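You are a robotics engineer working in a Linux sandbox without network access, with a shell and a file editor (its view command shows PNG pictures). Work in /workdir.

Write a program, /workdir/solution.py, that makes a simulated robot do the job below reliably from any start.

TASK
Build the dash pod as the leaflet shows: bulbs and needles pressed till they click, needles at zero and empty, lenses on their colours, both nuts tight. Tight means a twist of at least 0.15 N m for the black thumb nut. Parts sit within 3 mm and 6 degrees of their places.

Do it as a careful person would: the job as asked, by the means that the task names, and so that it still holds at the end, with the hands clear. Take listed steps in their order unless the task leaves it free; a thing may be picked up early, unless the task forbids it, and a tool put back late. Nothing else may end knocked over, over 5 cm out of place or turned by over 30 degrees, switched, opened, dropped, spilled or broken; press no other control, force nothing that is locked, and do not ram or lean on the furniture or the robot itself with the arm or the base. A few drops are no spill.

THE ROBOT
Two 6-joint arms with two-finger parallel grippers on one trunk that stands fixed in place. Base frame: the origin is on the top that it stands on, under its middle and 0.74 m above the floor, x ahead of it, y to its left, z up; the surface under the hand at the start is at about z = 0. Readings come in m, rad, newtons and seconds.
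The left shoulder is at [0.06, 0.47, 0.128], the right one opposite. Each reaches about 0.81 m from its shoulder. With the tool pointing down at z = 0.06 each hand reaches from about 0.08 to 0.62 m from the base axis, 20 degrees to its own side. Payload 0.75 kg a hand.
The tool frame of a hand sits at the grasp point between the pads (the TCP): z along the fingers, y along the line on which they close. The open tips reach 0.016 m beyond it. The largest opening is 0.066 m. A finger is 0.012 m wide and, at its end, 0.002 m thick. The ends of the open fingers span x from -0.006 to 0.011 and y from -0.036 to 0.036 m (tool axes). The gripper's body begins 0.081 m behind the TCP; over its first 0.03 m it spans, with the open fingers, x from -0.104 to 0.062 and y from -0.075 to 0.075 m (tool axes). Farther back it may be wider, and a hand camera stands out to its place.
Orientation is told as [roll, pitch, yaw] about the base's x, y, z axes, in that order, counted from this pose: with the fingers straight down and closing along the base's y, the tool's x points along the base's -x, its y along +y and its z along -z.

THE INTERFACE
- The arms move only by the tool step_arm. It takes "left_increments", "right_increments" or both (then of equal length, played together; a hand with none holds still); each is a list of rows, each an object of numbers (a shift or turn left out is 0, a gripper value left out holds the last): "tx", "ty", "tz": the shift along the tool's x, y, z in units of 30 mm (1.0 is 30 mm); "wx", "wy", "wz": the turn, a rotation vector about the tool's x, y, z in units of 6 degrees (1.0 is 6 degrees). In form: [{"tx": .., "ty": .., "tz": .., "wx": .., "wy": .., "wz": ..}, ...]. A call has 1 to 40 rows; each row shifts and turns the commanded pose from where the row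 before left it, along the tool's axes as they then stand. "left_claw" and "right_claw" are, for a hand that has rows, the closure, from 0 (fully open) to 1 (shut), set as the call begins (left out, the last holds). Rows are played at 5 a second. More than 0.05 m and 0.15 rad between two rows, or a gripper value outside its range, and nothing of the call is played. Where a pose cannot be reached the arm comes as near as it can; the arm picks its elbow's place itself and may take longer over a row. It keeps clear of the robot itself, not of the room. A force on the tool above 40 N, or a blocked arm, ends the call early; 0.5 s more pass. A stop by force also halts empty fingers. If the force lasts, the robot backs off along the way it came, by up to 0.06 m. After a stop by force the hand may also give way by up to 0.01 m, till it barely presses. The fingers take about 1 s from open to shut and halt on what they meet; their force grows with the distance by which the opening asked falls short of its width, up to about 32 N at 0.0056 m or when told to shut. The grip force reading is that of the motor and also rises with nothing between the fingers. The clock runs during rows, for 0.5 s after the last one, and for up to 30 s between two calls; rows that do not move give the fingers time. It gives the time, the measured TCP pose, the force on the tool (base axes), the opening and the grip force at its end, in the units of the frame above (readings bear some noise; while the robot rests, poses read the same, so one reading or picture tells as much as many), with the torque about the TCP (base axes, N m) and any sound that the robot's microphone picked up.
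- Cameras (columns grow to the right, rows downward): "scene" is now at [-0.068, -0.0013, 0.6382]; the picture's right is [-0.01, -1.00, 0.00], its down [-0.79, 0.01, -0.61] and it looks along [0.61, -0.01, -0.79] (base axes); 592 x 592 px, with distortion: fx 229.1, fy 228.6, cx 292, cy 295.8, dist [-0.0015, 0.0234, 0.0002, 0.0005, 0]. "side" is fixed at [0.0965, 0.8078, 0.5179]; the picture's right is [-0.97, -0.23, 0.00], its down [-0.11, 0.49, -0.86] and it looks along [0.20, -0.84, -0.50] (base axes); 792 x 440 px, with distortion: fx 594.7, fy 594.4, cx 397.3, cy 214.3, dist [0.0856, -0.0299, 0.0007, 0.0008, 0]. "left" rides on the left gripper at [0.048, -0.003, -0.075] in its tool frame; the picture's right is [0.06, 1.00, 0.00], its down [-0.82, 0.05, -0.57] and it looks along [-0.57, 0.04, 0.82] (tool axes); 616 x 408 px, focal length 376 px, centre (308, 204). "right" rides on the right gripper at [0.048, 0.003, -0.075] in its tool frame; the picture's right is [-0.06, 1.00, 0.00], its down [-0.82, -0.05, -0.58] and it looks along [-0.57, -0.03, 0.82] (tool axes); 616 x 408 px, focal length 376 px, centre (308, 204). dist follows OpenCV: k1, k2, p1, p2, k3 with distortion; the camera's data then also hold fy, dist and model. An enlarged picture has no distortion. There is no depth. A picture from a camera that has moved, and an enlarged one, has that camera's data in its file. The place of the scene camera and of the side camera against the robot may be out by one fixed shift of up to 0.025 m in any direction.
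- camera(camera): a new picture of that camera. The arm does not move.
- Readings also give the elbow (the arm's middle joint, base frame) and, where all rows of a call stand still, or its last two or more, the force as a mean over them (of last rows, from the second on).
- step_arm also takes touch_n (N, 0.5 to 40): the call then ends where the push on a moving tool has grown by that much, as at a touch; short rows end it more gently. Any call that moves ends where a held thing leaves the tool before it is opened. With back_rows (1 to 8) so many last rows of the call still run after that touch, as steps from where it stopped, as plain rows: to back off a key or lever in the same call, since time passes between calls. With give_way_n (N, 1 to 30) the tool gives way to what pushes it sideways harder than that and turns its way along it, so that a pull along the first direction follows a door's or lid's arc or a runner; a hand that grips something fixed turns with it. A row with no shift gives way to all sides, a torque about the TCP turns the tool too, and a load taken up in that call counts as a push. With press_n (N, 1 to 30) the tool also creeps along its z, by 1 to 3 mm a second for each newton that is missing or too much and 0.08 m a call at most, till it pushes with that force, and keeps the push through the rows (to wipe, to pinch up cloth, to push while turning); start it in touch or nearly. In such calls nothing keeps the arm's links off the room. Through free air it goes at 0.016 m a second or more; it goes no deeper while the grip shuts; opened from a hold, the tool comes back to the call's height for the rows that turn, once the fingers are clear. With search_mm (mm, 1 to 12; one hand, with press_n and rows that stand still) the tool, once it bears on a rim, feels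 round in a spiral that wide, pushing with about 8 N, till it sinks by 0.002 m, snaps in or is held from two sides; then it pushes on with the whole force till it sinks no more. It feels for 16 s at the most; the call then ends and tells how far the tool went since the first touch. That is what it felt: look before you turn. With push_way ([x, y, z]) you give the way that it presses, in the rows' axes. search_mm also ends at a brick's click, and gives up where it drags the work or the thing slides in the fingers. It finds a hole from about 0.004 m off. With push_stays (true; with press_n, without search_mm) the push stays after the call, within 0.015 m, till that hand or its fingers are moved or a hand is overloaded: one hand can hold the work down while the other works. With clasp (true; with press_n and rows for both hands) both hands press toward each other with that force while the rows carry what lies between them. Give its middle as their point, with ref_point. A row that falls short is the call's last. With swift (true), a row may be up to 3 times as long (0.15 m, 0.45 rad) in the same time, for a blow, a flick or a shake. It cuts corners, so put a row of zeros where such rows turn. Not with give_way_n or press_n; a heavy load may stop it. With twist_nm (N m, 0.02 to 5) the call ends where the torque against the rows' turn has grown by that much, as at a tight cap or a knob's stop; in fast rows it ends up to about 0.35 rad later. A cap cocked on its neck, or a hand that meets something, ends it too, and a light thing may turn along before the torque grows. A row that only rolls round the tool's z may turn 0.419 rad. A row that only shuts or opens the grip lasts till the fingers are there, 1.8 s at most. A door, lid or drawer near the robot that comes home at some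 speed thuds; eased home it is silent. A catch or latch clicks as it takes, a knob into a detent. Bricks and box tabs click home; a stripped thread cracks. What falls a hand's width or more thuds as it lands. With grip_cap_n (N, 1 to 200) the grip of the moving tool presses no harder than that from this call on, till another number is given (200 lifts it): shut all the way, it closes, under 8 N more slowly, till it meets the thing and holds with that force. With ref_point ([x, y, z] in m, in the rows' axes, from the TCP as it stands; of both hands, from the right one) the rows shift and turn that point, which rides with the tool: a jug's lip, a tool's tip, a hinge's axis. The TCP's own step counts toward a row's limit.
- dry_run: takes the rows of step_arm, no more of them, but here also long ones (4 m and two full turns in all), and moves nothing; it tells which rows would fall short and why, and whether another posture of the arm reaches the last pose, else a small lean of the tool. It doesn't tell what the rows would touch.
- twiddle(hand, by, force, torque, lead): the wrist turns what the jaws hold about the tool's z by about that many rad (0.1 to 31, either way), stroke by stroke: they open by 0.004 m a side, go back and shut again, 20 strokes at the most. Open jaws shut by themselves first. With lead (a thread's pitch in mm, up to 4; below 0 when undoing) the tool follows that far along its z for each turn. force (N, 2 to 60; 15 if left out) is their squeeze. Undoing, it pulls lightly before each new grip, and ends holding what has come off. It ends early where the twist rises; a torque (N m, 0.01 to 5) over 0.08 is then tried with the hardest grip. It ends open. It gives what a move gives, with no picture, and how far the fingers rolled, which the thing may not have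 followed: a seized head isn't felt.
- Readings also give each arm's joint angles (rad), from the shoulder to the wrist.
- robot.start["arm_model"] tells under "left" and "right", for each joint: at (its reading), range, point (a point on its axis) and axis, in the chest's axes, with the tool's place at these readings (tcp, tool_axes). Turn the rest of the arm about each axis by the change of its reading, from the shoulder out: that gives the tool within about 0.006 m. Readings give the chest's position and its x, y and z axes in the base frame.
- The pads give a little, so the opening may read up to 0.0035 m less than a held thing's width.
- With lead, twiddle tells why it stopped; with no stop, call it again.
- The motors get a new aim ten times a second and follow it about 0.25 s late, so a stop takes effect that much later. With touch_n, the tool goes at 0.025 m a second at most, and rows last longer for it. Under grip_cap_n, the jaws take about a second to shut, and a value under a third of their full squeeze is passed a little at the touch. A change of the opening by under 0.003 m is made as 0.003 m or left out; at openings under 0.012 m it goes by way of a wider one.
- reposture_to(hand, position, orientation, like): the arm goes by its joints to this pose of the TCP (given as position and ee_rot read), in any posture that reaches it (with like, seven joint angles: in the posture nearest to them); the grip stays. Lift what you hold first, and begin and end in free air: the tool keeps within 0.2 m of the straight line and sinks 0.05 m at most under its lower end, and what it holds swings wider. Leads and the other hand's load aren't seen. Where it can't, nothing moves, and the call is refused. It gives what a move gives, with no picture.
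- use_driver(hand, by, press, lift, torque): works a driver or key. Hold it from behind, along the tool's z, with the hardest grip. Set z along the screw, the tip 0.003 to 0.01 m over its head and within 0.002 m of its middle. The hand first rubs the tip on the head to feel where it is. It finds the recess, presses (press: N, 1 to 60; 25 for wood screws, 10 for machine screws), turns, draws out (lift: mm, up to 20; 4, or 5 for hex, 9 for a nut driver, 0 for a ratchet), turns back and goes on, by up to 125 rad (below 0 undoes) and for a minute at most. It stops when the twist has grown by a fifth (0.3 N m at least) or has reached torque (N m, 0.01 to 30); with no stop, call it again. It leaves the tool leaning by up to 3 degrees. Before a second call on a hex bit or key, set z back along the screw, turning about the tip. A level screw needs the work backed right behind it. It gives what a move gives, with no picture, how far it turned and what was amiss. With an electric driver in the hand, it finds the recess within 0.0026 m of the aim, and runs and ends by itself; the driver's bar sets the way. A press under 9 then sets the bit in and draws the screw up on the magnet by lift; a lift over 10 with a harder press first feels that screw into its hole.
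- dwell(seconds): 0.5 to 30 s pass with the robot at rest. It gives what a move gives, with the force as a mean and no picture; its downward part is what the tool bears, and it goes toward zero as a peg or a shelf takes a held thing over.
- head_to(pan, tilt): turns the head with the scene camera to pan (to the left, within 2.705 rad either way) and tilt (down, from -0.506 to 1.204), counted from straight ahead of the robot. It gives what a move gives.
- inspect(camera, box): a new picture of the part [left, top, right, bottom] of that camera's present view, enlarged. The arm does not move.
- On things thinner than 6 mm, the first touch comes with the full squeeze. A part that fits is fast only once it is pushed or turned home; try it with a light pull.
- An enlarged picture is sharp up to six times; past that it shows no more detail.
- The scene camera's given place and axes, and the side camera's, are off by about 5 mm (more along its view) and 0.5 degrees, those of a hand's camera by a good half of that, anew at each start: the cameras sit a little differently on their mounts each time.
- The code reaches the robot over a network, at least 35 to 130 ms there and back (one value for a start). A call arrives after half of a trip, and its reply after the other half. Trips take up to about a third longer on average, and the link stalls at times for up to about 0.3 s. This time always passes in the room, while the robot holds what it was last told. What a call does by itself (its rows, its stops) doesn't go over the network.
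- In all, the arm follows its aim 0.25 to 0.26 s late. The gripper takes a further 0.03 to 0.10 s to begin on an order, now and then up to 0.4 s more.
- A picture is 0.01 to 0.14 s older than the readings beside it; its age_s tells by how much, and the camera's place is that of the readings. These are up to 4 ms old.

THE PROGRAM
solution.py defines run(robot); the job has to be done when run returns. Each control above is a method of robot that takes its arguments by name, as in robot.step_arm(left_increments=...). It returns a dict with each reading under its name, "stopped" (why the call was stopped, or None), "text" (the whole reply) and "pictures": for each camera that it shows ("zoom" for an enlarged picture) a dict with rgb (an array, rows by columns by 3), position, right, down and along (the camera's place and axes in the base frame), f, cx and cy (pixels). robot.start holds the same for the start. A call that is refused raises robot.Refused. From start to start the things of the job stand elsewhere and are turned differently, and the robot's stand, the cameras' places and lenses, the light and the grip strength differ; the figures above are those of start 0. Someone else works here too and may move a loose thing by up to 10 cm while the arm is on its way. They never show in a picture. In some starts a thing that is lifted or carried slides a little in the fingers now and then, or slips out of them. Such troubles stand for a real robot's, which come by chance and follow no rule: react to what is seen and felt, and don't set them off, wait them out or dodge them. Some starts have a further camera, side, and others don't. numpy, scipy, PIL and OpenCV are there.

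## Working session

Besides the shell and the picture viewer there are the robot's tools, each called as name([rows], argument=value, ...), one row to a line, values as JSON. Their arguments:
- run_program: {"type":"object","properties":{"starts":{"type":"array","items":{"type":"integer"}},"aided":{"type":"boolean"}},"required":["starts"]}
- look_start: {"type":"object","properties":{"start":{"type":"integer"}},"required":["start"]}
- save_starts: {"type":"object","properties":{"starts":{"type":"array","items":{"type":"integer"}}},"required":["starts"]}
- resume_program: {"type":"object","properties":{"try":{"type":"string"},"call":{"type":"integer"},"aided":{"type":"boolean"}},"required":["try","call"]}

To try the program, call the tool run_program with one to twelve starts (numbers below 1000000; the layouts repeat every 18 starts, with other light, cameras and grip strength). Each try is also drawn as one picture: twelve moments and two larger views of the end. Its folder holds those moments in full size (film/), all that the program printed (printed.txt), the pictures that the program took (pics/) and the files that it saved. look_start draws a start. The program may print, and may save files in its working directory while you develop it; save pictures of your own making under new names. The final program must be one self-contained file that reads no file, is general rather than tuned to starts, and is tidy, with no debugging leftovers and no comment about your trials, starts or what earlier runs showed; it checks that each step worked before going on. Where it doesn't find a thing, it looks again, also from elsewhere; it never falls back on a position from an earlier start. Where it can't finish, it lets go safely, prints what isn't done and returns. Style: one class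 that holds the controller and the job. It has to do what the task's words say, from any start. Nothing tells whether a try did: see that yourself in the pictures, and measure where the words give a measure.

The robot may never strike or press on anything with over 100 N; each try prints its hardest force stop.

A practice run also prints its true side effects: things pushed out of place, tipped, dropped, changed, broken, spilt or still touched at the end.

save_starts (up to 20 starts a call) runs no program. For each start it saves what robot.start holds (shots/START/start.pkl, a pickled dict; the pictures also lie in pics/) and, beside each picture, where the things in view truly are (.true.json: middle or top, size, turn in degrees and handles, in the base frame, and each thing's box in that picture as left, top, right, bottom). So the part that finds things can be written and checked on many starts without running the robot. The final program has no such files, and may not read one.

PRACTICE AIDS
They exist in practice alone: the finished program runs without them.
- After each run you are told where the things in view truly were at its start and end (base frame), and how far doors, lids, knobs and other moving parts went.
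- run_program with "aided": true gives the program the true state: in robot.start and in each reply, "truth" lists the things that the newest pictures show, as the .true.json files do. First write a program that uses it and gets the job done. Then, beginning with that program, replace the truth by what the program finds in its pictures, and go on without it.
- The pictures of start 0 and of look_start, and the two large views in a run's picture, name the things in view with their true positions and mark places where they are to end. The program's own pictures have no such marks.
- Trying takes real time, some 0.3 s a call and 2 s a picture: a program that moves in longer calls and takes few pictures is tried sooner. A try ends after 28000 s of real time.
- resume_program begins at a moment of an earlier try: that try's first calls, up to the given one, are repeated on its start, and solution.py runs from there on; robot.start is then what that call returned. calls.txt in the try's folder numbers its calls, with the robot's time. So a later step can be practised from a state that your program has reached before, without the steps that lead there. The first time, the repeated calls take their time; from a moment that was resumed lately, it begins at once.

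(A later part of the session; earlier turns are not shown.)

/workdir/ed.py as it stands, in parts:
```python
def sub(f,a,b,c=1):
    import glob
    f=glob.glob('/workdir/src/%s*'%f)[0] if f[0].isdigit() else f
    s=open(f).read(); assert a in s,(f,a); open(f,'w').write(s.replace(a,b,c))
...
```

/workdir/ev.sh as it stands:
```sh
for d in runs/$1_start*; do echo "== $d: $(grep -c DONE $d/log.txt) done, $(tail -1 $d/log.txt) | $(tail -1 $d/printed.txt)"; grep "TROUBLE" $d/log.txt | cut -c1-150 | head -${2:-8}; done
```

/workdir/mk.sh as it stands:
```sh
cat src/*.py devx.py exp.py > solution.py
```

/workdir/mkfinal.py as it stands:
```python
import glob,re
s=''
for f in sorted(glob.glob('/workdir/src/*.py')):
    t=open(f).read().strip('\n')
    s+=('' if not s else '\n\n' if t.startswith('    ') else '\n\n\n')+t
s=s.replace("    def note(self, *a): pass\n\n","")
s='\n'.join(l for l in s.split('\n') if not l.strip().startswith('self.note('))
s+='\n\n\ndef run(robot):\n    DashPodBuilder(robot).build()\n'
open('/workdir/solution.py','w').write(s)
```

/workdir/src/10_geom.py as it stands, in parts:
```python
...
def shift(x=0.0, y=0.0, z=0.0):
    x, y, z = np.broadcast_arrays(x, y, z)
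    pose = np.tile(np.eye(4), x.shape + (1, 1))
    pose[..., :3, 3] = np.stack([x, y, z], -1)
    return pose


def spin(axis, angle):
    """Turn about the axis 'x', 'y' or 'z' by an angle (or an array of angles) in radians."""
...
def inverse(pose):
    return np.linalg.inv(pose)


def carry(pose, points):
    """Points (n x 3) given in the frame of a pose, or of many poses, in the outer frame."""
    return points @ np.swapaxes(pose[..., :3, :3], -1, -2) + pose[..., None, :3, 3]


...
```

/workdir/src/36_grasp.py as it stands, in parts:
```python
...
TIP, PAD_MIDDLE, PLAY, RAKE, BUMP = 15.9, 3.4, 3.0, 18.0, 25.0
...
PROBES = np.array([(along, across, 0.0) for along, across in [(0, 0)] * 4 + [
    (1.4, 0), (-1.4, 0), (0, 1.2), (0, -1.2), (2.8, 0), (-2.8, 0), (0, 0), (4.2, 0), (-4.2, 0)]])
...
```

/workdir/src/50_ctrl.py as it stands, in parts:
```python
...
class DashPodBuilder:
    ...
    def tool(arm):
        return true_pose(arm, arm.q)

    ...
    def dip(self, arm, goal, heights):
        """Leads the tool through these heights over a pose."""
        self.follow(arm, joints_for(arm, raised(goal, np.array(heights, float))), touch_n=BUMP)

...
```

```bash
cd /workdir && sh ev.sh 053; sh ev.sh 052; for r in "053 160" "053 163" "052 197"; do set -- $r; t=$(grep "does not go into" runs/$1_start$2/log.txt | head -1 | awk '{print $1}'); echo "#### $r $t"; awk -v b=$t '$1>=b-130 && $1<=b' runs/$1_start$2/log.txt | grep "peck\|grip " | sed 's/  */ /g; s/\[ /[/g; s/ \]/]/g' | cut -c1-190 | tail -16; done; cat devx.py | head -120
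```

```text
== runs/053_start157: 16 done, 1822 END real 2696 cpu 124 rss 290 | The dash pod is built.
== runs/053_start158: 16 done, 1495 END real 2351 cpu 114 rss 276 | The dash pod is built.
== runs/053_start159: 16 done, 1544 END real 2489 cpu 141 rss 301 | The dash pod is built.
236 TROUBLE the bulb has slid in the hand
== runs/053_start160: 16 done, 1805 END real 2834 cpu 133 rss 302 | The dash pod is built.
1061 TROUBLE the fuel gauge does not go into its seat
== runs/053_start162: 16 done, 1581 END real 2478 cpu 125 rss 292 | The dash pod is built.
534 TROUBLE the bulb has slid in the hand
== runs/053_start163: 16 done, 1819 END real 2818 cpu 150 rss 314 | The dash pod is built.
517 TROUBLE something is in the way of the left hand
1032 TROUBLE the fuel gauge does not go into its seat
== runs/053_start164: 16 done, 1756 END real 2707 cpu 144 rss 305 | The dash pod is built.
236 TROUBLE the bulb has slid in the hand
633 TROUBLE the bulb has slid in the hand
== runs/053_start165: 16 done, 1620 END real 2586 cpu 132 rss 338 | The dash pod is built.
== runs/053_start166: 16 done, 1626 END real 2584 cpu 129 rss 323 | The dash pod is built.
540 TROUBLE the bulb sits askew in the hand
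1159 TROUBLE the nut is not where it was
== runs/053_start167: 16 done, 1642 END real 2610 cpu 117 rss 306 | The dash pod is built.
1133 TROUBLE the cover sits askew in the hand
== runs/053_start168: 16 done, 1472 END real 2426 cpu 121 rss 286 | The dash pod is built.
== runs/053_start169: 16 done, 1519 END real 2347 cpu 130 rss 310 | The dash pod is built.
542 TROUBLE the orange lens is not where it was
== runs/052_start153: 16 done, 1856 END real 2559 cpu 159 rss 344 | The dash pod is built.
== runs/052_start156: 16 done, 1544 END real 2179 cpu 126 rss 275 | The dash pod is built.
== runs/052_start161: 16 done, 1508 END real 2235 cpu 124 rss 375 | The dash pod is built.
700 TROUBLE the green lens is not where it was
== runs/052_start197: 16 done, 1832 END real 2696 cpu 170 rss 363 | The dash pod is built.
1043 TROUBLE the speedometer does not go into its seat
== runs/052_start405: 16 done, 1646 END real 2347 cpu 144 rss 370 | The dash pod is built.
== runs/052_start413: 16 done, 1678 END real 2346 cpu 139 rss 361 | The dash pod is built.
732 TROUBLE the green lens is not where it was
935 TROUBLE the speedometer has slid in the hand
== runs/052_start423: 16 done, 1782 END real 2488 cpu 154 rss 355 | The dash pod is built.
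== runs/052_start431: 16 done, 1515 END real 2282 cpu 128 rss 295 | The dash pod is built.
#### 053 160 1061
1016 peck [0.2 -0.44 -7.2 0.22 0.27 -0.31] [-0.77 0.61 1.6] [-1.06 0.91 0.] [1.7 -3.5 6.3]
1018 grip #108 fuel gauge s0.73 l0.73 c0.78 [0, 252] moved [0. 0. -0. 0.2 0.4 -0.] at [31.6 -47.5 37.2] err [-0.3 -0.8 -0.1] tilt 1/0 yaw -90/-85.0
1022 peck [-1.74 -1.44 -7.76 0.1 0.6 0.09] [-1.11 0.8 1.6] [0.78 0.91 0.] [3.1 -4.7 8.4]
1025 grip #109 fuel gauge s0.72 l0.72 c0.71 [0, 253] moved [0. -0. 0. -0. 0.1 -0.2] at [31.8 -46.8 36.4] err [-0.3 -0. 0.1] tilt 0/1 yaw -90/-85.0
1029 peck [-0.08 -0.13 -7.39 0.07 0.21 -0.01] [-1.5 0.59 1.6] [-0.78 -0.91 0.] [0.6 -1.1 6.1]
1032 grip #110 fuel gauge s0.72 l0.72 c0.76 [0, 253] moved [0. 0. 0. -0.1 0. -0.] at [31.2 -48.8 38.3] err [0.2 0. 0.1] tilt 0/0 yaw -90/-85.0
1036 peck [-2.07 2.71 -7.22 0.22 0.35 0.26] [-1.84 0.18 1.6] [2.12 -1.82 0.] [1.3 -4.7 7.5]
1038 grip #111 fuel gauge s0.72 l0.72 c0.73 [0, 254] moved [0. 0. 0. -0.1 0. -0.1] at [30.7 -47.1 36.3] err [-0.4 -0.2 -0.] tilt 0/0 yaw -90/-85.0
1042 peck [2.51 -1.9 -7.59 0.04 0.47 0.17] [-1.82 0.53 1.6] [-2.12 1.82 0.] [1.3 -1.4 6.3]
1044 grip #112 fuel gauge s0.72 l0.72 c0.75 [0, 254] moved [0. 0. 0. -0.1 0.1 -0.] at [29.5 -48.7 36.8] err [-0.6 0.1 -0.4] tilt 0/1 yaw -90/-85.0
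1047 peck [0.38 0.71 -7.12 0.23 0.3 0.04] [-1.66 0.5 1.6] [0. 0. 0.] [-0.5 -2.7 6.7]
1050 grip #113 fuel gauge s0.71 l0.71 c0.73 [0, 255] moved [0. 0. 0. -0.1 0.1 -0.2] at [31.7 -49.4 36.5] err [-0.4 -0.5 0.2] tilt 0/1 yaw -90/-85.0
1054 peck [-3.51 3.12 -7.3 0.21 0.64 0.17] [-1.51 0.78 1.6] [3.19 -2.74 0.] [1.7 -6.4 9.7]
1056 grip #114 fuel gauge s0.73 l0.73 c0.71 [0, 255] moved [0. -0. 0. -0.2 -0. -0.] at [30.3 -47.6 35.9] err [0.3 0.2 0.6] tilt 1/0 yaw -90/-85.0
1060 peck [3.86 -2.23 -7.67 0.02 0.21 0.31] [-1.64 0.94 1.6] [-3.19 2.74 0.] [-0.4 -0.8 6.1]
1061 grip #115 fuel gauge s0.72 l0.72 c0.79 [0, 255] moved [-0. 0. 0. -0.1 0.1 -0.] at [30.6 -49.1 37.7] err [-0.5 -0.2 0.5] tilt 0/0 yaw -90/-85.0
#### 053 163 1032
987 peck [-0.06 -0.53 -6.98 0.83 0.15 -0.28] [-1.39 0.31 0.82] [-0.43 1.33 0.] [1.9 -2.6 6.1]
988 grip #117 fuel gauge s0.50 l0.50 c0.69 [57, 248] moved [-0. -0. -0. -0. 0. 0.2] at [30.7 -48.9 39.3] err [-0.2 0. 1.] tilt 0/4 yaw -90/-85.0
993 peck [-0.28 0.18 -6.96 0.58 -0.08 0.01] [-1.58 0.63 0.82] [1.14 0.36 0.] [0.9 -1.8 9.]
995 grip #118 fuel gauge s0.53 l0.53 c0.70 [60, 248] moved [0. -0.1 -0.1 -0.1 -0. -0.1] at [31.5 -47.7 35.8] err [-0.5 0.3 0.6] tilt 0/4 yaw -90/-85.0
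1000 peck [0.33 -0.66 -6.87 0.4 -0.04 -0.1] [-1.24 0.85 0.82] [-1.14 -0.36 0.] [-2.9 6.3 4.8]
1002 grip #119 fuel gauge s0.49 l0.49 c0.71 [60, 249] moved [0. -0.1 -0.1 -0. 0. -0.2] at [31.4 -49.2 38.4] err [-0.5 -0.2 1.1] tilt 0/4 yaw -90/-85.0
1006 peck [-0.87 2.52 -7.99 0.56 0.14 -0.29] [-1.56 0.44 0.02] [0.85 -2.67 0.] [-1. 0.3 5.6]
1008 grip #120 fuel gauge s0.50 l0.49 c0.71 [57, 249] moved [-0. 0. 0. -0. 0. -0.1] at [31.5 -50.6 39.5] err [-0.5 0.4 1.3] tilt 0/4 yaw -90/-85.0
1012 peck [0.33 -1.43 -6.64 0.89 0.36 -0.19] [-1.57 0.38 0.02] [-0.85 2.67 0.] [3.1 -4.1 5.8]
1014 grip #121 fuel gauge s0.50 l0.49 c0.69 [58, 249] moved [-0. 0.1 0. -0. 0. -0.] at [31.7 -48. 38.1] err [-0.3 1. 0.9] tilt 0/4 yaw -90/-85.0
1018 peck [-0.27 0.29 -6.95 0.45 -0.03 -0.18] [-1.78 0.87 0.02] [0. 0. 0.] [-1.3 2.7 7.8]
1020 grip #122 fuel gauge s0.50 l0.49 c0.71 [57, 249] moved [-0. 0. 0. 0. 0. 0.1] at [32.1 -49.6 37.8] err [-0.9 0.4 0.6] tilt 0/4 yaw -90/-85.0
1024 peck [-1.39 3.87 -8.1 0.53 0.22 -0.36] [-1.89 0.99 0.02] [1.28 -4. 0.] [-0.9 0.9 5.8]
1026 grip #123 fuel gauge s0.51 l0.50 c0.66 [57, 249] moved [-0. -0.1 -0. -0. 0. 0.] at [30.1 -48.9 38.6] err [-0.8 0.1 1.4] tilt 0/4 yaw -90/-85.0
1030 peck [2.47 -3.63 -9.84 0.67 0.04 -0.05] [-1.94 0.94 0.02] [-1.28 4. 0.] [-1.2 0.7 6.8]
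1032 grip #124 fuel gauge s0.51 l0.51 c0.69 [57, 249] moved [-0. -0. -0. 0.1 0. -0.] at [30.9 -46.9 39.2] err [-1.1 -0.1 0.9] tilt 0/3 yaw -90/-85.0
#### 052 197 1043
994 peck [1.52 -0.07 -7.73 0.11 -0.18 -0.11] [-0.59 -0.28 2.38] [-1.15 -0.8 0.] [1.2 -1.3 11.7]
996 grip #115 speedometer s0.88 l0.86 c0.83 [251, 247] moved [-0. 0. 0. -0.1 -0.2 -0.1] at [25.6 26.7 37.6] err [-0.5 0.7 0.3] tilt 0/1 yaw 90/-90.0
1000 peck [2.16 -1.21 -7.78 0.16 -0.42 0.06] [-0.45 -0.63 2.38] [-0.68 0.99 0.] [-0.9 1.5 12.7]
1002 grip #116 speedometer s0.85 l0.85 c0.82 [251, 247] moved [0. 0. 0. -0.4 0.4 -0.] at [25.1 26.3 36.8] err [-0.7 0.4 0.5] tilt 1/1 yaw 90/-90.0
1006 peck [-0.23 1.39 -7.18 0.39 -0.04 0.19] [0.14 -0.71 2.38] [0.68 -0.99 0.] [3.8 -3.1 14.2]
1008 grip #117 speedometer s0.88 l0.85 c0.83 [251, 247] moved [-0. 0. -0. 0.6 -1.3 -0.2] at [26.7 26.5 35.6] err [-0.6 0.3 0.4] tilt 2/2 yaw 90/-90.0
1012 peck [-3.29 -1.08 -6.81 0.05 -0.27 -0.16] [0.33 -0.55 2.38] [2.3 1.6 0.] [2.4 -3.2 11.5]
1015 grip #118 speedometer s0.89 l0.88 c0.83 [251, 248] moved [-0. 0.1 0.3 0.9 -1.7 -0.2] at [27.1 27.9 36.2] err [-0.3 0.7 -0.] tilt 2/3 yaw 90/-90.0
1020 peck [1.22 0.85 -7.72 0.09 -0.18 -0.49] [-0.07 -0.34 2.38] [-2.3 -1.6 0.] [3. -1.7 11.8]
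1022 grip #119 speedometer s0.87 l0.88 c0.82 [257, 248] moved [0. 0.1 -0. 0.1 -0.5 -0.1] at [24.9 27.8 35.] err [-0.2 0.7 -0.2] tilt 1/2 yaw 90/-90.0
1027 peck [0.77 0.66 -6.98 0.01 -0.32 -0.46] [-0.5 -0.64 2.38] [0. 0. 0.] [3.7 -2.8 13.3]
1029 grip #120 speedometer s0.89 l0.85 c0.82 [264, 247] moved [-0. 0. 0.1 0.6 -1.2 -0.1] at [25.6 26.7 36.3] err [0.3 0.5 0.1] tilt 1/2 yaw 90/-90.0
1034 peck [-4.65 -2.77 -7.13 0.17 -0.19 -0.36] [-0.2 -0.38 2.38] [3.45 2.4 0.] [0. 0. 9.9]
1036 grip #121 speedometer s0.86 l0.81 c0.81 [265, 246] moved [-0. 0. 0.2 0.3 -0.7 -0.2] at [25.6 28.4 36.4] err [-0.5 1.3 0.2] tilt 1/2 yaw 90/-90.0
1041 peck [4.48 3.48 -7.69 0.22 -0.26 -0.09] [-0.68 -0.53 2.38] [-3.45 -2.4 0.] [3.9 -3.3 12.]
1043 grip #122 speedometer s0.87 l0.83 c0.80 [268, 246] moved [-0. 0. 0. -0.3 0.3 -0.1] at [26.3 26.7 36.5] err [-0.6 0.8 0.2] tilt 0/1 yaw 90/-90.0
import zlib,resource,pickle,time,os,json
np.set_printoptions(precision=2,suppress=True,linewidth=200)
MR=np.array([1,1,1,1e3,1e3,1e3]); DG=np.array([1,1,1,57.3,57.3,57.3])
ORG={s:o for ss,o in (((0,7,10,14),(350,-10)),((1,2,13,16),(350,-60)),((4,6,8),(350,40)),((3,11),(350,90)),((9,17),(250,-10)),((12,),(300,-10)),((5,),(300,40)),((15,),(300,40))) for s in ss}
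def overlay(view,kind,pose,H,size=300):
    e=shown_edges(view,kind,pose,H); c=project(view,carry(pose,kind.skin)); s=np.ptp(c,axis=0).max()*1.5+20; lo=(c.min(0)+c.max(0))/2-s/2; sc=size/s
    im=cv2.warpAffine((255*(view.image[:,:,::-1]/255)**.8).astype(np.uint8),np.array([[sc,0,-lo[0]*sc],[0,sc,-lo[1]*sc]]),(size,size),flags=cv2.INTER_CUBIC)
    for a in (project(view,e[:,:3])-lo)*sc: cv2.circle(im,tuple((a*16).astype(int).tolist()),8,(0,255,0),-1,cv2.LINE_AA,4)
    return im
def pack(v): return dict(vars(v),image=cv2.imencode('.jpg',v.image.round().astype(np.uint8),[1,97])[1],covered=cv2.imencode('.png',v.covered)[1],sighting=None)
def unpack(d): return Record(**dict(d,image=cv2.imdecode(d['image'],1).astype(np.float32),covered=cv2.imdecode(d['covered'],0)))
class Dev(DashPodBuilder):
    keep=False
    def __init__(s,robot):
        s.st=int(os.getcwd().split('start')[-1]); s.log=[]; s.t0=time.time(); s.f=open('log.txt','w'); s.n=0; os.makedirs('ov',exist_ok=True)
        if 'left' not in robot.start.get('pictures',{}):
            robot.start['pictures']={c:robot.camera(camera=c)['pictures'][c] for c in('left','right')}
        super().__init__(robot)
    def p(s,*a): print('%.0f'%s.reply['time'],*a,file=s.f,flush=True)
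    def take_in(s,reply):
        super().take_in(reply)
        x={k:v for k,v in reply.items() if not k.startswith(('left_','right_','chest','head','left j','right j')) and k not in('time','text','pictures','truth','arm_model') and v and k!='arm_model'}
        x={k:v for k,v in x.items() if k not in('arm_model','stops so far') and 'joints allow' not in k}
        if x: s.p('   REPLY',x)
    def note(s,tag,*a):
        if not isinstance(tag,str):
            view,expected=a; s.p('   look',tag.name,'share %.2f'%view.share,gap(expected,view.pose)*MR); return
        if tag in('refit','grip','seat'):
            part,views,fit,old,spread=a; pose,share=fit.pose,fit.share; M=shift(*part.kind.middle); s.n+=1
            if s.keep or share<.5: s.log.append(dict(kind='fit',n=s.n,tag=tag,name=part.kind.name,views=[pack(v) for v in views],H=zlib.compress(s.heights.astype(np.float16).tobytes(),1),old=old,new=pose,spread=spread,truth=s.near(part,pose)))
            im=np.hstack([overlay(v,part.kind,pose,s.heights,240) for v in views]); cv2.putText(im,'%d %s %.2f'%(s.n,tag,share),(3,30),0,.5,(0,0,255),1); cv2.imwrite('ov/%03d.jpg'%s.n,im)
            s.p(tag,'#%d'%s.n,part.kind.name,'s%.2f l%.2f c%.2f'%(share,fit.last,fit.colour),[len(shown_edges(v,part.kind,pose,s.heights)) for v in views],'moved',(gap(old@M,pose@M)*DG).round(1),'at',pose[:3,3].round(1),s.err(part,pose))
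        elif tag=='found':
            part,view,fit=a; s.n+=1; im=overlay(view,part.kind,fit.pose,s.heights); cv2.putText(im,'%d found %.2f %.2f'%(s.n,fit.share,fit.colour),(3,14),0,.5,(0,0,255),1); cv2.imwrite('ov/%03d.jpg'%s.n,im)
            s.p('found #%d'%s.n,part.kind.name,carry(fit.pose,part.kind.middle[None])[0],'lean %.0f share %.2f col %.2f'%(np.degrees(np.arccos(np.clip(fit.pose[2,2],-1,1))),fit.share,fit.colour))
        elif tag in('at grasp','closed'): s.p(tag,gap(a[1],s.tool(a[0]))*DG,'w %.1f'%a[0].width,'F',a[0].force)
        elif tag in('over','pushed'): s.log.append(dict(kind='push',tag=tag,F=a[3:],**{k:getattr(a[0],k) for k in('side','q','aim_q','force','torque')})); s.p(tag,*a[3:],gap(a[2],s.tool(a[0])@a[1].grip)*DG,'w %.1f'%a[0].width,'F',a[0].force)
        else:
            s.p(tag,*a)
            if tag=='TROUBLE' and isinstance(a[0],(ValueError,cv2.error)):
                import traceback; s.p('EXC',traceback.format_exc())
    last={}
    def listen(s,r):
        super().listen(r)
        if r.get('heard') and s.snapping: s.p('   REPLY cam',r['heard'])
        tr=r.get('truth')
        if s.snapping: s.last=(tr['things'] if isinstance(tr,dict) else tr) or []
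    snapping=False
    def snap(s,*a):
        s.snapping=True; r=super().snap(*a); s.snapping=False; return r
    def near(s,part,pose):
        names={'bulb':'dash bulb','nut':'black thumb nut','cover':'dash pod cover'}; n=names.get(part.kind.name,part.kind.name.replace(' lens',' lamp lens'))
        c=carry(pose,part.kind.middle[None])[0]
        return min((dict(c=np.array(t['centre'])*1e3-np.r_[ORG[s.st%18],0],tilt=t.get('tilt'),yaw=t.get('yaw')) for t in s.last if t['name']==n),key=lambda t:np.linalg.norm(t['c']-c),default=None)
    def err(s,part,pose):
        t=s.near(part,pose)
        if not t: return ''
        e=carry(pose,part.kind.middle[None])[0]-t['c']
        return 'err %s tilt %.0f/%s yaw %.0f/%s%s'%(e.round(1),np.degrees(np.arccos(np.clip(pose[2,2],-1,1))),t['tilt'],np.degrees(np.arctan2(pose[1,0],pose[0,0])),t['yaw'],' BAD'*int(np.linalg.norm(e)>2.5))
    def truth(s):
        tr=s.robot.camera(camera='scene')['truth']; tr=tr['things'] if isinstance(tr,dict) else tr
        for t in tr: t['c']=np.array(t['centre'])*1e3-np.r_[ORG[s.st%18],0]
        return tr
    def mount(s,part):
        s.p('=====',part.kind.name); super().mount(part); M=shift(*part.kind.middle); s.p('DONE',part.kind.name,gap(part.seat@M,part.pose@M)*DG,'real %.0f cpu %.0f'%(time.time()-s.t0,time.process_time()))
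    def panorama(s):
        v=super().panorama()
        if s.head is None and s.last: pickle.dump(dict(packed=pack(v),base=s.arms[0].base,truth=s.truth()),open('pano.pkl','wb'))
        cv2.imwrite('ov/pano_%04d.jpg'%s.reply['time'],cv2.resize(v.image[:,:,::-1].astype(np.uint8),None,fx=.6,fy=.6,interpolation=cv2.INTER_AREA)); return v
    def save(s): pickle.dump(s.log,open('log.pkl','wb'))
    def dump(s):
        s.take_in(s.robot.dwell(seconds=0.5)); s.p('DUMP',s.reply['time'])
        d=dict(arms=[dict(vars(a),held=[p is a.held for p in s.parts]) for a in s.arms],other={k:v for k,v in vars(s).items() if k in('ground','scene','leaflet','head')},parts=[{k:v for k,v in vars(p).items() if k not in('kind','seat')} for p in s.parts])
        d['other']['ground']=s.ground.astype(np.float16)
        import gzip; pickle.dump(d,gzip.open('st_%.1f.pkl'%s.reply['time'],'wb',1))
    def load(s):
        import glob,gzip
        f=min(sorted(glob.glob('/workdir/runs/*_start%d/st_*.pkl'%s.st))[::-1],key=lambda f:abs(float(f.split('st_')[-1][:-4])-s.reply['time'])); s.p('LOAD',f); d=pickle.load(gzip.open(f,'rb')); vars(s).update(d['other']); s.ground=s.ground.astype(np.float32)
        for a,b in zip(s.arms+s.parts,d['arms']+d['parts']): vars(a).update(b)
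        for a in s.arms: a.held=next((p for p,h in zip(s.parts,a.held) if h),None)
        s.remap()
    def begin(s):
        if s.robot.start['time']>5: return s.load()
        s.get_ready()
        s.dump()
    def tr(s,part):
        names={'bulb':'dash bulb','nut':'black thumb nut','cover':'dash pod cover'}; n=names.get(part.kind.name,part.kind.name.replace(' lens',' lamp lens'))
        c=carry(part.seat if part.pose is None else part.pose,part.kind.middle[None])[0]
        t=min((t for t in s.truth() if t['name']==n),key=lambda t:np.linalg.norm(t['c']-c),default=None)
        s.p('TRUTH',n,*((t['c'],t['tilt'],t['yaw']) if t else ()),'clicked',part.clicked)
    def follow(s,arm,path,*a,**k):
        q0=arm.q; super().follow(arm,path,*a,**k)
        s.log.append(dict(kind='follow',side=arm.side,q0=q0,path=np.array(path)[-8:],q=arm.q,aim_q=arm.aim_q,force=arm.force,t=s.reply['time'],held=arm.held and arm.held.kind.name))
```

```bash
cd /workdir && cp -r src tmp/src_ctx12 && sed -n 1,14p src/36_grasp.py && cat ed.py && cat > t.py <<'EOF'
from ed import sub
sub('36',"""PAD = shift(PAD_MIDDLE, 0.0, TIP - 3)
""","""PROBE_TURNS = np.radians([0, 0, 3, -3, 0, 0, 0, 0, 0, 0, 0, 0, 0])
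PAD = shift(PAD_MIDDLE, 0.0, TIP - 3)
""")
sub('70',"""        for probe in carry(sight, PROBES):
            self.dip(arm, shift(*bias + probe) @ seat @ inverse(part.grip), heights)
""","""        keyed = kind.turns and not kind.clicks
        for probe, turn in zip(carry(sight, PROBES), keyed * PROBE_TURNS):
            self.dip(arm, shift(*bias + probe) @ seat @ spin('z', turn) @ inverse(part.grip), heights)
""")
sub('70',"""@ self.tool(arm) @ part.grip
                return
""","""@ self.tool(arm) @ part.grip @ spin('z', -turn)
                return
""")
sub('70',"bias[2] -= 0.8 * (arm.force[2] < 5)","bias[2] -= 0.8 * (arm.force[2] < 5 or bias[2] > 1)")
EOF
python t.py; sh mk.sh; cat exp.py | head -60; python - <<'EOF'
import glob,re,collections
# distribution of pecks per kind
c=collections.defaultdict(list)
for f in glob.glob('/workdir/runs/05[023]_start*/log.txt')+glob.glob('/workdir/runs/04[5-8]_start*/log.txt'):
    name=None;n=0
    for l in open(f):
        if '=====' in l: name=l.split('===== ')[1].strip(); n=0
        elif ' peck ' in l: n+=1
        elif ('DONE' in l or 'TROUBLE' in l) and n: c[name.split()[-1]].append(n); n=0
for k,v in c.items(): print(k,sorted(collections.Counter(v).items()))
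EOF
```

```text
# ---------------------------------------------------------------- grasps

TIP, PAD_MIDDLE, PLAY, RAKE, BUMP = 15.9, 3.4, 3.0, 18.0, 25.0
TURNS = np.radians(np.arange(0, 360, 15))
FINE_TURNS = np.radians(np.arange(0, 360, 3))
LEANS = np.radians([0, 180] + [lean * way for lean in (10, 20, 30, 38, 45, 52, 70, 90, 110, 128, 142, 160) for way in (1, -1)])
LEAN_LIMITS = np.radians([-52, 39])
PROBES = np.array([(along, across, 0.0) for along, across in [(0, 0)] * 4 + [
    (1.4, 0), (-1.4, 0), (0, 1.2), (0, -1.2), (2.8, 0), (-2.8, 0), (0, 0), (4.2, 0), (-4.2, 0)]])
PAD = shift(PAD_MIDDLE, 0.0, TIP - 3)


def opening(width):
    """How wide the fingers stand before they take something this wide, and after they let it go."""
def sub(f,a,b,c=1):
    import glob
    f=glob.glob('/workdir/src/%s*'%f)[0] if f[0].isdigit() else f
    s=open(f).read(); assert a in s,(f,a); open(f,'w').write(s.replace(a,b,c))
def between(f,a,b,new):
    import glob
    f=glob.glob('/workdir/src/%s*'%f)[0] if f[0].isdigit() else f
    s=open(f).read(); i=s.index(a); j=s.index(b,i) if b else len(s); open(f,'w').write(s[:i]+new+s[j:])
class Drop(Dev):
    drops=0
    def swing(s,arm,goal):
        if not hasattr(s,'rng'): s.rng=np.random.default_rng(s.st)
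        if arm.held is not None and s.drops<5 and s.rng.uniform()<0.2:
            path=s.route(arm,arm.q,goal)
            if path is not None:
                s.drops+=1; s.follow(arm,path[:1+s.rng.integers(len(path))]); s.p('DROP',arm.held.kind.name,(s.tool(arm)@arm.held.grip)[:3,3])
                s.jaws(arm,min(66,arm.width+12),rows=4); s.jaws(arm,0,rows=4); raise RuntimeError('DROPPED '+arm.held.kind.name)
        super().swing(arm,goal)
class Head(Dev):
    first=True
    def find_bench(s):
        global fit_camera
        if not s.first: return super().find_bench()
        s.first=False; F=fit_camera; fit_camera=lambda *a:(0.,None)
        try: return super().find_bench()
        finally: fit_camera=F
def run(robot):
    d=(Drop if 200<=int(os.getcwd().split('start')[-1])<400 else Head if os.getcwd().endswith('start136') else Dev)(robot); d.keep=True
    try: d.build()
    finally: d.p('END real %.0f cpu %.0f'%(time.time()-d.t0,time.process_time()),'rss',resource.getrusage(0).ru_maxrss//1000); d.save()
bulb [(1, 225), (2, 73), (3, 33), (4, 14), (5, 1), (6, 14), (7, 1), (13, 4)]
lens [(1, 208), (2, 49), (3, 10), (4, 2)]
gauge [(1, 35), (2, 24), (3, 5), (4, 3), (9, 1), (13, 4)]
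speedometer [(1, 44), (2, 15), (3, 7), (4, 1), (7, 1), (13, 1)]
needle [(1, 108), (2, 20), (3, 2), (4, 1)]
cover [(1, 63), (2, 2)]
```

run_program(starts=[160,163,197,433,448,449], aided=true)

```text
start 160: the program ran to its end; ended at 1688 s after 1033 calls; force stops 0; side effects: none; picture: runs/054_start160/film.png
truly, at the start (base frame, m): green lamp lens middle [0.294, 0.193, 0.027], turned -132.0 degrees; blue lamp lens middle [0.303, 0.116, 0.027], turned 20.0 degrees; red lamp lens middle [0.349, 0.289, 0.027], turned 32.0 degrees; orange lamp lens middle [0.315, 0.152, 0.027], turned -90.0 degrees; speedometer middle [0.41, 0.133, 0.027], turned -90.0 degrees; fuel gauge middle [0.37, 0.234, 0.027], turned 163.0 degrees; dash pod cover middle [0.411, -0.298, 0.034], turned -90.0 degrees; dash bulb middle [0.236, 0.309, 0.006], turned 82.0 degrees; dash bulb middle [0.25, 0.205, 0.025], turned -90.0 degrees; dash bulb middle [0.226, 0.134, 0.018], turned -42.0 degrees; dash bulb middle [0.25, 0.125, 0.025], turned -90.0 degrees; dash bulb middle [0.25, 0.085, 0.025], turned -90.0 degrees; long needle middle [0.249, -0.21, 0.017], turned 60.0 degrees; short needle middle [0.244, -0.296, 0.017], turned -140.0 degrees; black thumb nut middle [0.241, -0.38, 0.019], turned 34.0 degrees; black thumb nut middle [0.319, -0.403, 0.019], turned 50.0 degrees
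truly, at the end (base frame, m): green lamp lens middle [0.322, -0.009, 0.041], turned 27.0 degrees; blue lamp lens middle [0.322, -0.042, 0.041], turned 125.0 degrees; red lamp lens middle [0.322, -0.077, 0.041], turned 135.0 degrees; orange lamp lens middle [0.322, -0.111, 0.041], turned 21.0 degrees; speedometer middle [0.375, -0.031, 0.041], turned -91.0 degrees; fuel gauge middle [0.381, -0.114, 0.041], turned -91.0 degrees; dash pod cover middle [0.36, -0.059, 0.06], turned -90.0 degrees; dash bulb middle [0.355, -0.077, 0.039], turned 165.0 degrees; dash bulb middle [0.322, -0.009, 0.039], turned 161.0 degrees; dash bulb middle [0.322, -0.077, 0.039], turned 15.0 degrees; dash bulb middle [0.322, -0.111, 0.039], turned 11.0 degrees; long needle middle [0.369, -0.028, 0.055], turned -90.0 degrees; short needle middle [0.381, -0.106, 0.055], turned -91.0 degrees; black thumb nut middle [0.375, -0.156, 0.072], turned -63.0 degrees; black thumb nut middle [0.375, 0.036, 0.072], turned 126.0 degrees
Trouble: the bulb is not where it was
Trouble: the bulb sits askew in the hand
The dash pod is built.

start 163: the program ran to its end; ended at 1634 s after 974 calls; force stops 0; side effects: none; picture: runs/054_start163/film.png
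truly, at the start (base frame, m): green lamp lens middle [0.326, 0.201, 0.027], turned -123.0 degrees; blue lamp lens middle [0.315, 0.1, 0.027], turned -90.0 degrees; red lamp lens middle [0.328, 0.308, 0.015], turned -135.0 degrees; orange lamp lens middle [0.315, 0.152, 0.027], turned -90.0 degrees; speedometer middle [0.44, 0.111, 0.027], turned -140.0 degrees; fuel gauge middle [0.404, 0.311, 0.021], turned -109.0 degrees; dash pod cover middle [0.411, -0.298, 0.034], turned -90.0 degrees; dash bulb middle [0.19, 0.235, 0.006], turned 162.0 degrees; dash bulb middle [0.224, 0.219, 0.018], turned -82.0 degrees; dash bulb middle [0.22, 0.155, 0.018], turned 167.0 degrees; dash bulb middle [0.194, 0.12, 0.006], turned 147.0 degrees; dash bulb middle [0.235, 0.066, 0.018], turned -105.0 degrees; long needle middle [0.217, -0.179, 0.017], turned 140.0 degrees; short needle middle [0.251, -0.283, 0.017], turned -177.0 degrees; black thumb nut middle [0.251, -0.397, 0.019], turned 119.0 degrees; black thumb nut middle [0.326, -0.4, 0.019], turned -128.0 degrees
truly, at the end (base frame, m): green lamp lens middle [0.323, -0.01, 0.041], turned -94.0 degrees; blue lamp lens middle [0.322, -0.043, 0.041], turned 21.0 degrees; red lamp lens middle [0.323, -0.078, 0.041], turned -25.0 degrees; orange lamp lens middle [0.322, -0.111, 0.041], turned 15.0 degrees; speedometer middle [0.375, -0.032, 0.041], turned -90.0 degrees; fuel gauge middle [0.381, -0.114, 0.041], turned -90.0 degrees; dash pod cover middle [0.36, -0.06, 0.06], turned -90.0 degrees; dash bulb middle [0.323, -0.111, 0.039], turned 136.0 degrees; dash bulb middle [0.323, -0.077, 0.039], turned -165.0 degrees; dash bulb middle [0.356, -0.077, 0.039], turned -80.0 degrees; dash bulb middle [0.323, -0.009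, 0.039], turned 26.0 degrees; dash bulb middle [0.323, -0.043, 0.039], turned 148.0 degrees; long needle middle [0.37, -0.029, 0.055], turned -90.0 degrees; short needle middle [0.381, -0.106, 0.055], turned -91.0 degrees; black thumb nut middle [0.376, -0.156, 0.072], turned 5.0 degrees; black thumb nut middle [0.376, 0.036, 0.072], turned 176.0 degrees
The dash pod is built.

start 197: the program ran to its end; ended at 1591 s after 1015 calls; force stops 0; side effects: none; picture: runs/054_start197/film.png
truly, at the start (base frame, m): green lamp lens middle [0.266, 0.253, 0.027], turned -165.0 degrees; blue lamp lens middle [0.191, 0.138, 0.027], turned 32.0 degrees; red lamp lens middle [0.222, 0.36, 0.015], turned -60.0 degrees; orange lamp lens middle [0.215, 0.202, 0.027], turned -90.0 degrees; speedometer middle [0.351, 0.212, 0.027], turned 176.0 degrees; fuel gauge middle [0.409, 0.335, 0.021], turned 73.0 degrees; dash pod cover middle [0.311, -0.248, 0.034], turned -90.0 degrees; dash bulb middle [0.16, 0.372, 0.006], turned 175.0 degrees; dash bulb middle [0.078, 0.306, 0.006], turned -133.0 degrees; dash bulb middle [0.092, 0.157, 0.006], turned -167.0 degrees; dash bulb middle [0.15, 0.175, 0.025], turned -90.0 degrees; dash bulb middle [0.113, 0.114, 0.018], turned 61.0 degrees; long needle middle [0.137, -0.166, 0.017], turned 85.0 degrees; short needle middle [0.174, -0.23, 0.017], turned 81.0 degrees; black thumb nut middle [0.124, -0.274, 0.019], turned -154.0 degrees; black thumb nut middle [0.229, -0.303, 0.019], turned -92.0 degrees
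truly, at the end (base frame, m): green lamp lens middle [0.222, 0.041, 0.041], turned -145.0 degrees; blue lamp lens middle [0.223, 0.008, 0.041], turned 85.0 degrees; red lamp lens middle [0.223, -0.026, 0.041], turned 74.0 degrees; orange lamp lens middle [0.222, -0.06, 0.041], turned 149.0 degrees; speedometer middle [0.276, 0.019, 0.041], turned -91.0 degrees; fuel gauge middle [0.282, -0.063, 0.041], turned -91.0 degrees; dash pod cover middle [0.26, -0.01, 0.06], turned -91.0 degrees; dash bulb middle [0.222, -0.027, 0.039], turned 150.0 degrees; dash bulb middle [0.223, 0.007, 0.039], turned 60.0 degrees; dash bulb middle [0.222, -0.061, 0.039], turned -124.0 degrees; dash bulb middle [0.255, -0.027, 0.039], turned 73.0 degrees; long needle middle [0.27, 0.022, 0.055], turned -90.0 degrees; short needle middle [0.282, -0.055, 0.055], turned -91.0 degrees; black thumb nut middle [0.275, -0.106, 0.072], turned -54.0 degrees; black thumb nut middle [0.276, 0.086, 0.072], turned 17.0 degrees
Trouble: the speedometer is not where it was
The dash pod is built.

start 433: the program ran to its end; ended at 1543 s after 957 calls; force stops 0; side effects: none; picture: runs/054_start433/film.png
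truly, at the start (base frame, m): green lamp lens middle [0.326, 0.201, 0.027], turned -123.0 degrees; blue lamp lens middle [0.315, 0.1, 0.027], turned -90.0 degrees; red lamp lens middle [0.328, 0.308, 0.015], turned -135.0 degrees; orange lamp lens middle [0.315, 0.152, 0.027], turned -90.0 degrees; speedometer middle [0.44, 0.111, 0.027], turned -140.0 degrees; fuel gauge middle [0.404, 0.311, 0.021], turned -109.0 degrees; dash pod cover middle [0.411, -0.298, 0.034], turned -90.0 degrees; dash bulb middle [0.19, 0.235, 0.006], turned 162.0 degrees; dash bulb middle [0.224, 0.219, 0.018], turned -82.0 degrees; dash bulb middle [0.22, 0.155, 0.018], turned 167.0 degrees; dash bulb middle [0.194, 0.12, 0.006], turned 147.0 degrees; dash bulb middle [0.235, 0.066, 0.018], turned -105.0 degrees; long needle middle [0.217, -0.179, 0.017], turned 140.0 degrees; short needle middle [0.251, -0.283, 0.017], turned -177.0 degrees; black thumb nut middle [0.251, -0.397, 0.019], turned 119.0 degrees; black thumb nut middle [0.326, -0.4, 0.019], turned -128.0 degrees
truly, at the end (base frame, m): green lamp lens middle [0.323, -0.009, 0.041], turned -34.0 degrees; blue lamp lens middle [0.323, -0.043, 0.041], turned -168.0 degrees; red lamp lens middle [0.322, -0.078, 0.041], turned -53.0 degrees; orange lamp lens middle [0.322, -0.111, 0.041], turned 2.0 degrees; speedometer middle [0.375, -0.032, 0.041], turned -90.0 degrees; fuel gauge middle [0.381, -0.114, 0.041], turned -89.0 degrees; dash pod cover middle [0.36, -0.06, 0.06], turned -91.0 degrees; dash bulb middle [0.322, -0.111, 0.039], turned 134.0 degrees; dash bulb middle [0.322, -0.077, 0.039], turned -166.0 degrees; dash bulb middle [0.355, -0.077, 0.039], turned -90.0 degrees; dash bulb middle [0.323, -0.009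, 0.039], turned 30.0 degrees; dash bulb middle [0.322, -0.043, 0.039], turned 148.0 degrees; long needle middle [0.369, -0.029, 0.055], turned -90.0 degrees; short needle middle [0.381, -0.106, 0.055], turned -90.0 degrees; black thumb nut middle [0.375, -0.156, 0.072], turned -9.0 degrees; black thumb nut middle [0.376, 0.036, 0.072], turned -112.0 degrees
The dash pod is built.

start 448: the program ran to its end; ended at 1670 s after 994 calls; force stops 0; side effects: none; picture: runs/054_start448/film.png
truly, at the start (base frame, m): green lamp lens middle [0.294, 0.193, 0.027], turned -132.0 degrees; blue lamp lens middle [0.303, 0.116, 0.027], turned 20.0 degrees; red lamp lens middle [0.349, 0.289, 0.027], turned 32.0 degrees; orange lamp lens middle [0.315, 0.152, 0.027], turned -90.0 degrees; speedometer middle [0.41, 0.133, 0.027], turned -90.0 degrees; fuel gauge middle [0.37, 0.234, 0.027], turned 163.0 degrees; dash pod cover middle [0.411, -0.298, 0.034], turned -90.0 degrees; dash bulb middle [0.236, 0.309, 0.006], turned 82.0 degrees; dash bulb middle [0.25, 0.205, 0.025], turned -90.0 degrees; dash bulb middle [0.226, 0.134, 0.018], turned -42.0 degrees; dash bulb middle [0.25, 0.125, 0.025], turned -90.0 degrees; dash bulb middle [0.25, 0.085, 0.025], turned -90.0 degrees; long needle middle [0.249, -0.21, 0.017], turned 60.0 degrees; short needle middle [0.244, -0.296, 0.017], turned -140.0 degrees; black thumb nut middle [0.241, -0.38, 0.019], turned 34.0 degrees; black thumb nut middle [0.319, -0.403, 0.019], turned 50.0 degrees
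truly, at the end (base frame, m): green lamp lens middle [0.322, -0.009, 0.041], turned -57.0 degrees; blue lamp lens middle [0.322, -0.043, 0.041], turned 131.0 degrees; red lamp lens middle [0.322, -0.077, 0.041], turned 101.0 degrees; orange lamp lens middle [0.322, -0.111, 0.041], turned 4.0 degrees; speedometer middle [0.375, -0.031, 0.041], turned -90.0 degrees; fuel gauge middle [0.381, -0.113, 0.041], turned -90.0 degrees; dash pod cover middle [0.36, -0.06, 0.06], turned -90.0 degrees; dash bulb middle [0.322, -0.043, 0.039], turned -162.0 degrees; dash bulb middle [0.322, -0.077, 0.039], turned 63.0 degrees; dash bulb middle [0.322, -0.009, 0.039], turned 135.0 degrees; dash bulb middle [0.355, -0.077, 0.039], turned 164.0 degrees; dash bulb middle [0.322, -0.111, 0.039], turned 19.0 degrees; long needle middle [0.369, -0.028, 0.055], turned -91.0 degrees; short needle middle [0.381, -0.106, 0.055], turned -89.0 degrees; black thumb nut middle [0.375, -0.156, 0.072], turned -91.0 degrees; black thumb nut middle [0.375, 0.036, 0.072], turned -42.0 degrees
The dash pod is built.

start 449: the program ran to its end; ended at 1571 s after 964 calls; force stops 0; side effects: none; picture: runs/054_start449/film.png
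truly, at the start (base frame, m): green lamp lens middle [0.266, 0.253, 0.027], turned -165.0 degrees; blue lamp lens middle [0.191, 0.138, 0.027], turned 32.0 degrees; red lamp lens middle [0.222, 0.36, 0.015], turned -60.0 degrees; orange lamp lens middle [0.215, 0.202, 0.027], turned -90.0 degrees; speedometer middle [0.351, 0.212, 0.027], turned 176.0 degrees; fuel gauge middle [0.409, 0.335, 0.021], turned 73.0 degrees; dash pod cover middle [0.311, -0.248, 0.034], turned -90.0 degrees; dash bulb middle [0.16, 0.372, 0.006], turned 175.0 degrees; dash bulb middle [0.078, 0.306, 0.006], turned -133.0 degrees; dash bulb middle [0.092, 0.157, 0.006], turned -167.0 degrees; dash bulb middle [0.15, 0.175, 0.025], turned -90.0 degrees; dash bulb middle [0.113, 0.114, 0.018], turned 61.0 degrees; long needle middle [0.137, -0.166, 0.017], turned 85.0 degrees; short needle middle [0.174, -0.23, 0.017], turned 81.0 degrees; black thumb nut middle [0.124, -0.274, 0.019], turned -154.0 degrees; black thumb nut middle [0.229, -0.303, 0.019], turned -92.0 degrees
truly, at the end (base frame, m): green lamp lens middle [0.222, 0.041, 0.041], turned -129.0 degrees; blue lamp lens middle [0.222, 0.007, 0.041], turned 85.0 degrees; red lamp lens middle [0.222, -0.028, 0.041], turned -9.0 degrees; orange lamp lens middle [0.222, -0.062, 0.041], turned 89.0 degrees; speedometer middle [0.275, 0.019, 0.041], turned -90.0 degrees; fuel gauge middle [0.281, -0.063, 0.041], turned -90.0 degrees; dash pod cover middle [0.26, -0.011, 0.06], turned -90.0 degrees; dash bulb middle [0.222, -0.028, 0.039], turned -91.0 degrees; dash bulb middle [0.222, 0.006, 0.039], turned 61.0 degrees; dash bulb middle [0.222, 0.04, 0.039], turned 1.0 degrees; dash bulb middle [0.222, -0.062, 0.039], turned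 82.0 degrees; dash bulb middle [0.255, -0.028, 0.039], turned 75.0 degrees; long needle middle [0.27, 0.022, 0.055], turned -90.0 degrees; short needle middle [0.281, -0.056, 0.055], turned -91.0 degrees; black thumb nut middle [0.275, -0.107, 0.072], turned -50.0 degrees; black thumb nut middle [0.275, 0.085, 0.072], turned 80.0 degrees
The dash pod is built.
```

```bash
cd /workdir; sh ev.sh 054; for d in runs/054_start*; do echo $d; awk '/===== fuel gauge|===== speedometer/{f=1} /===== short/{f=0} f' $d/log.txt | grep "=====\|peck\|DONE" | sed 's/  */ /g; s/\[ /[/g; s/ \]/]/g' | cut -c1-130; done; python mkfinal.py && python lint.py; wc solution.py
```

```text
== runs/054_start160: 16 done, 1687 END real 1741 cpu 132 rss 294 | The dash pod is built.
387 TROUBLE the bulb is not where it was
571 TROUBLE the bulb sits askew in the hand
== runs/054_start163: 16 done, 1634 END real 1656 cpu 115 rss 292 | The dash pod is built.
== runs/054_start197: 16 done, 1590 END real 1677 cpu 120 rss 365 | The dash pod is built.
899 TROUBLE the speedometer is not where it was
== runs/054_start433: 16 done, 1542 END real 1584 cpu 108 rss 284 | The dash pod is built.
== runs/054_start448: 16 done, 1669 END real 1690 cpu 112 rss 276 | The dash pod is built.
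== runs/054_start449: 16 done, 1570 END real 1672 cpu 112 rss 303 | The dash pod is built.
runs/054_start160
927 ===== fuel gauge
975 peck [0.38 0.16 -3.91 -0.02 0.05 0.28] [0.94 -0.86 1.48] [0. 0. 0.] [0. -0.6 3.]
991 DONE fuel gauge [-0.35 0.55 0.85 1.04 1.08 0.86] real 894 cpu 91
991 ===== speedometer
1045 peck [-0.03 0.38 -3.23 -0.33 -0.21 0.31] [1.88 -1.24 3.] [0. 0. 0.] [0.2 -1.6 2.1]
1061 DONE speedometer [-0.56 0.36 0.61 0.2 0.4 -0.41] real 946 cpu 99
runs/054_start163
858 ===== fuel gauge
904 peck [-2.35 1.99 -7.46 0.77 0.43 -0.22] [0. 0. 0.] [0. 0. 0.] [-4. 5. 4.1]
911 peck [-0.07 -0.68 -0.69 -0.07 -0.06 -0.02] [-0.94 0.8 -0.8] [0. 0. 0.] [0.8 -1.3 3.4]
926 DONE fuel gauge [0.26 -0.55 0.82 1. 0.55 1.03] real 804 cpu 68
926 ===== speedometer
970 peck [-1.4 2.05 -7.27 -0.2 0.06 -0.32] [-0.31 -1.06 2.22] [0. 0. 0.] [1.5 -3.2 10.7]
976 peck [0.23 -0.08 -1.51 -0.11 -0.21 -0.32] [-0.87 -0.24 1.42] [0. 0. 0.] [0.9 -1.9 2.3]
991 DONE speedometer [0.32 -0.68 0.64 0.34 0.57 0.25] real 858 cpu 77
runs/054_start197
829 ===== fuel gauge
876 peck [0.2 -0.11 -3.03 -0.27 -0.17 0.35] [1.52 -0.58 1.5] [0. 0. 0.] [-1.5 2.9 0.6]
891 DONE fuel gauge [-0.04 -0.2 0.69 0. 0.74 -0.18] real 803 cpu 66
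891 ===== speedometer
914 ===== speedometer
959 peck [0.7 0.04 -3.82 -0.15 0.08 0.1] [0.1 -0.78 1.41] [0. 0. 0.] [1.2 0.1 1.7]
974 DONE speedometer [-0.02 0.56 0.54 -0.38 0.38 -0.42] real 876 cpu 83
runs/054_start433
859 ===== fuel gauge
896 peck [0.78 -0.46 -2.82 -0.18 -0.03 0.03] [0. 0. 0.] [0. 0. 0.] [-1.1 0.5 2.]
912 DONE fuel gauge [-0.48 0.42 0.84 0.92 0.79 2.11] real 790 cpu 65
912 ===== speedometer
957 peck [-0.25 -0.55 -3.94 -0.06 0.02 -0.15] [0.59 -0.39 1.13] [0. 0. 0.] [0.9 -0.8 1.6]
972 DONE speedometer [-0.08 -0.19 0.48 0.09 0.41 -0.28] real 836 cpu 73
runs/054_start448
909 ===== fuel gauge
953 peck [0.84 1.56 -7.39 0.28 0.07 0.23] [0.52 -0.83 1.5] [0. 0. 0.] [1.5 -5.3 10.6]
959 peck [0.6 -0.73 -2.9 0.16 -0.08 0.2] [0.86 -0.21 0.7] [0. 0. 0.] [1.7 -0.8 2.7]
975 DONE fuel gauge [-0.36 -0.05 0.84 0.65 1.27 0.69] real 828 cpu 72
975 ===== speedometer
1031 peck [0.44 -0.17 -3.11 -0.26 -0.27 0.09] [1.28 -1.12 1.5] [0. 0. 0.] [0.9 -1. 2.5]
1047 DONE speedometer [-0.32 0.63 0.47 0.24 0.51 -0.03] real 879 cpu 79
runs/054_start449
813 ===== fuel gauge
861 peck [0.1 0.81 -7.11 0.61 -0.06 0.06] [0. 0. 0.] [0. 0. 0.] [-3.1 8.1 5.1]
867 peck [0.9 0.29 -7.25 0.38 -0.04 0.15] [0.04 0.32 0.] [0. 0. 0.] [-0.3 1.9 6.]
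873 peck [-0.47 1.9 -6.85 0.99 -0.25 -3.1] [0.4 0.44 0.] [0. 0. 0.] [4.5 -6.9 11.8]
879 peck [0.27 -0.22 -7.04 0.76 -0.01 3.1] [0.21 1.2 0.] [0. 0. 0.] [0.2 -0.9 6.9]
886 peck [-0.35 -2.16 -7.39 0.37 -0.18 0.02] [0.32 1.11 0.] [0.82 1.13 0.] [-1.6 3.5 7.8]
891 peck [0.71 1.87 -6.96 0.93 -0.36 0.24] [0.51 0.7 0.] [-0.82 -1.13 0.] [3.8 -4.6 10.8]
898 peck [0.14 -0.55 -3.99 0.79 -0.04 -0.05] [0.46 1. 0.] [-0.97 0.7 0.] [1.4 -4.1 3.6]
915 DONE fuel gauge [-0.67 -0.19 0.91 0.06 1.2 0.47] real 828 cpu 71
915 ===== speedometer
958 peck [0.07 -0.09 -3.33 -0.14 -0.17 0.18] [0.65 -0.52 0.] [0. 0. 0.] [1.9 -2.3 2.4]
974 DONE speedometer [0.3 0.4 0.49 -0.38 0.6 0.11] real 872 cpu 79
unused name __init__
long 405 133
long 588 133
long 927 137
long 1023 139
long 1041 131
long 1046 131
long 1058 136
long 1148 134
long 1319 136
long 1567 132
long 1693 131
long 1709 137
long 1794 133
  2237  14734 118370 solution.py
```

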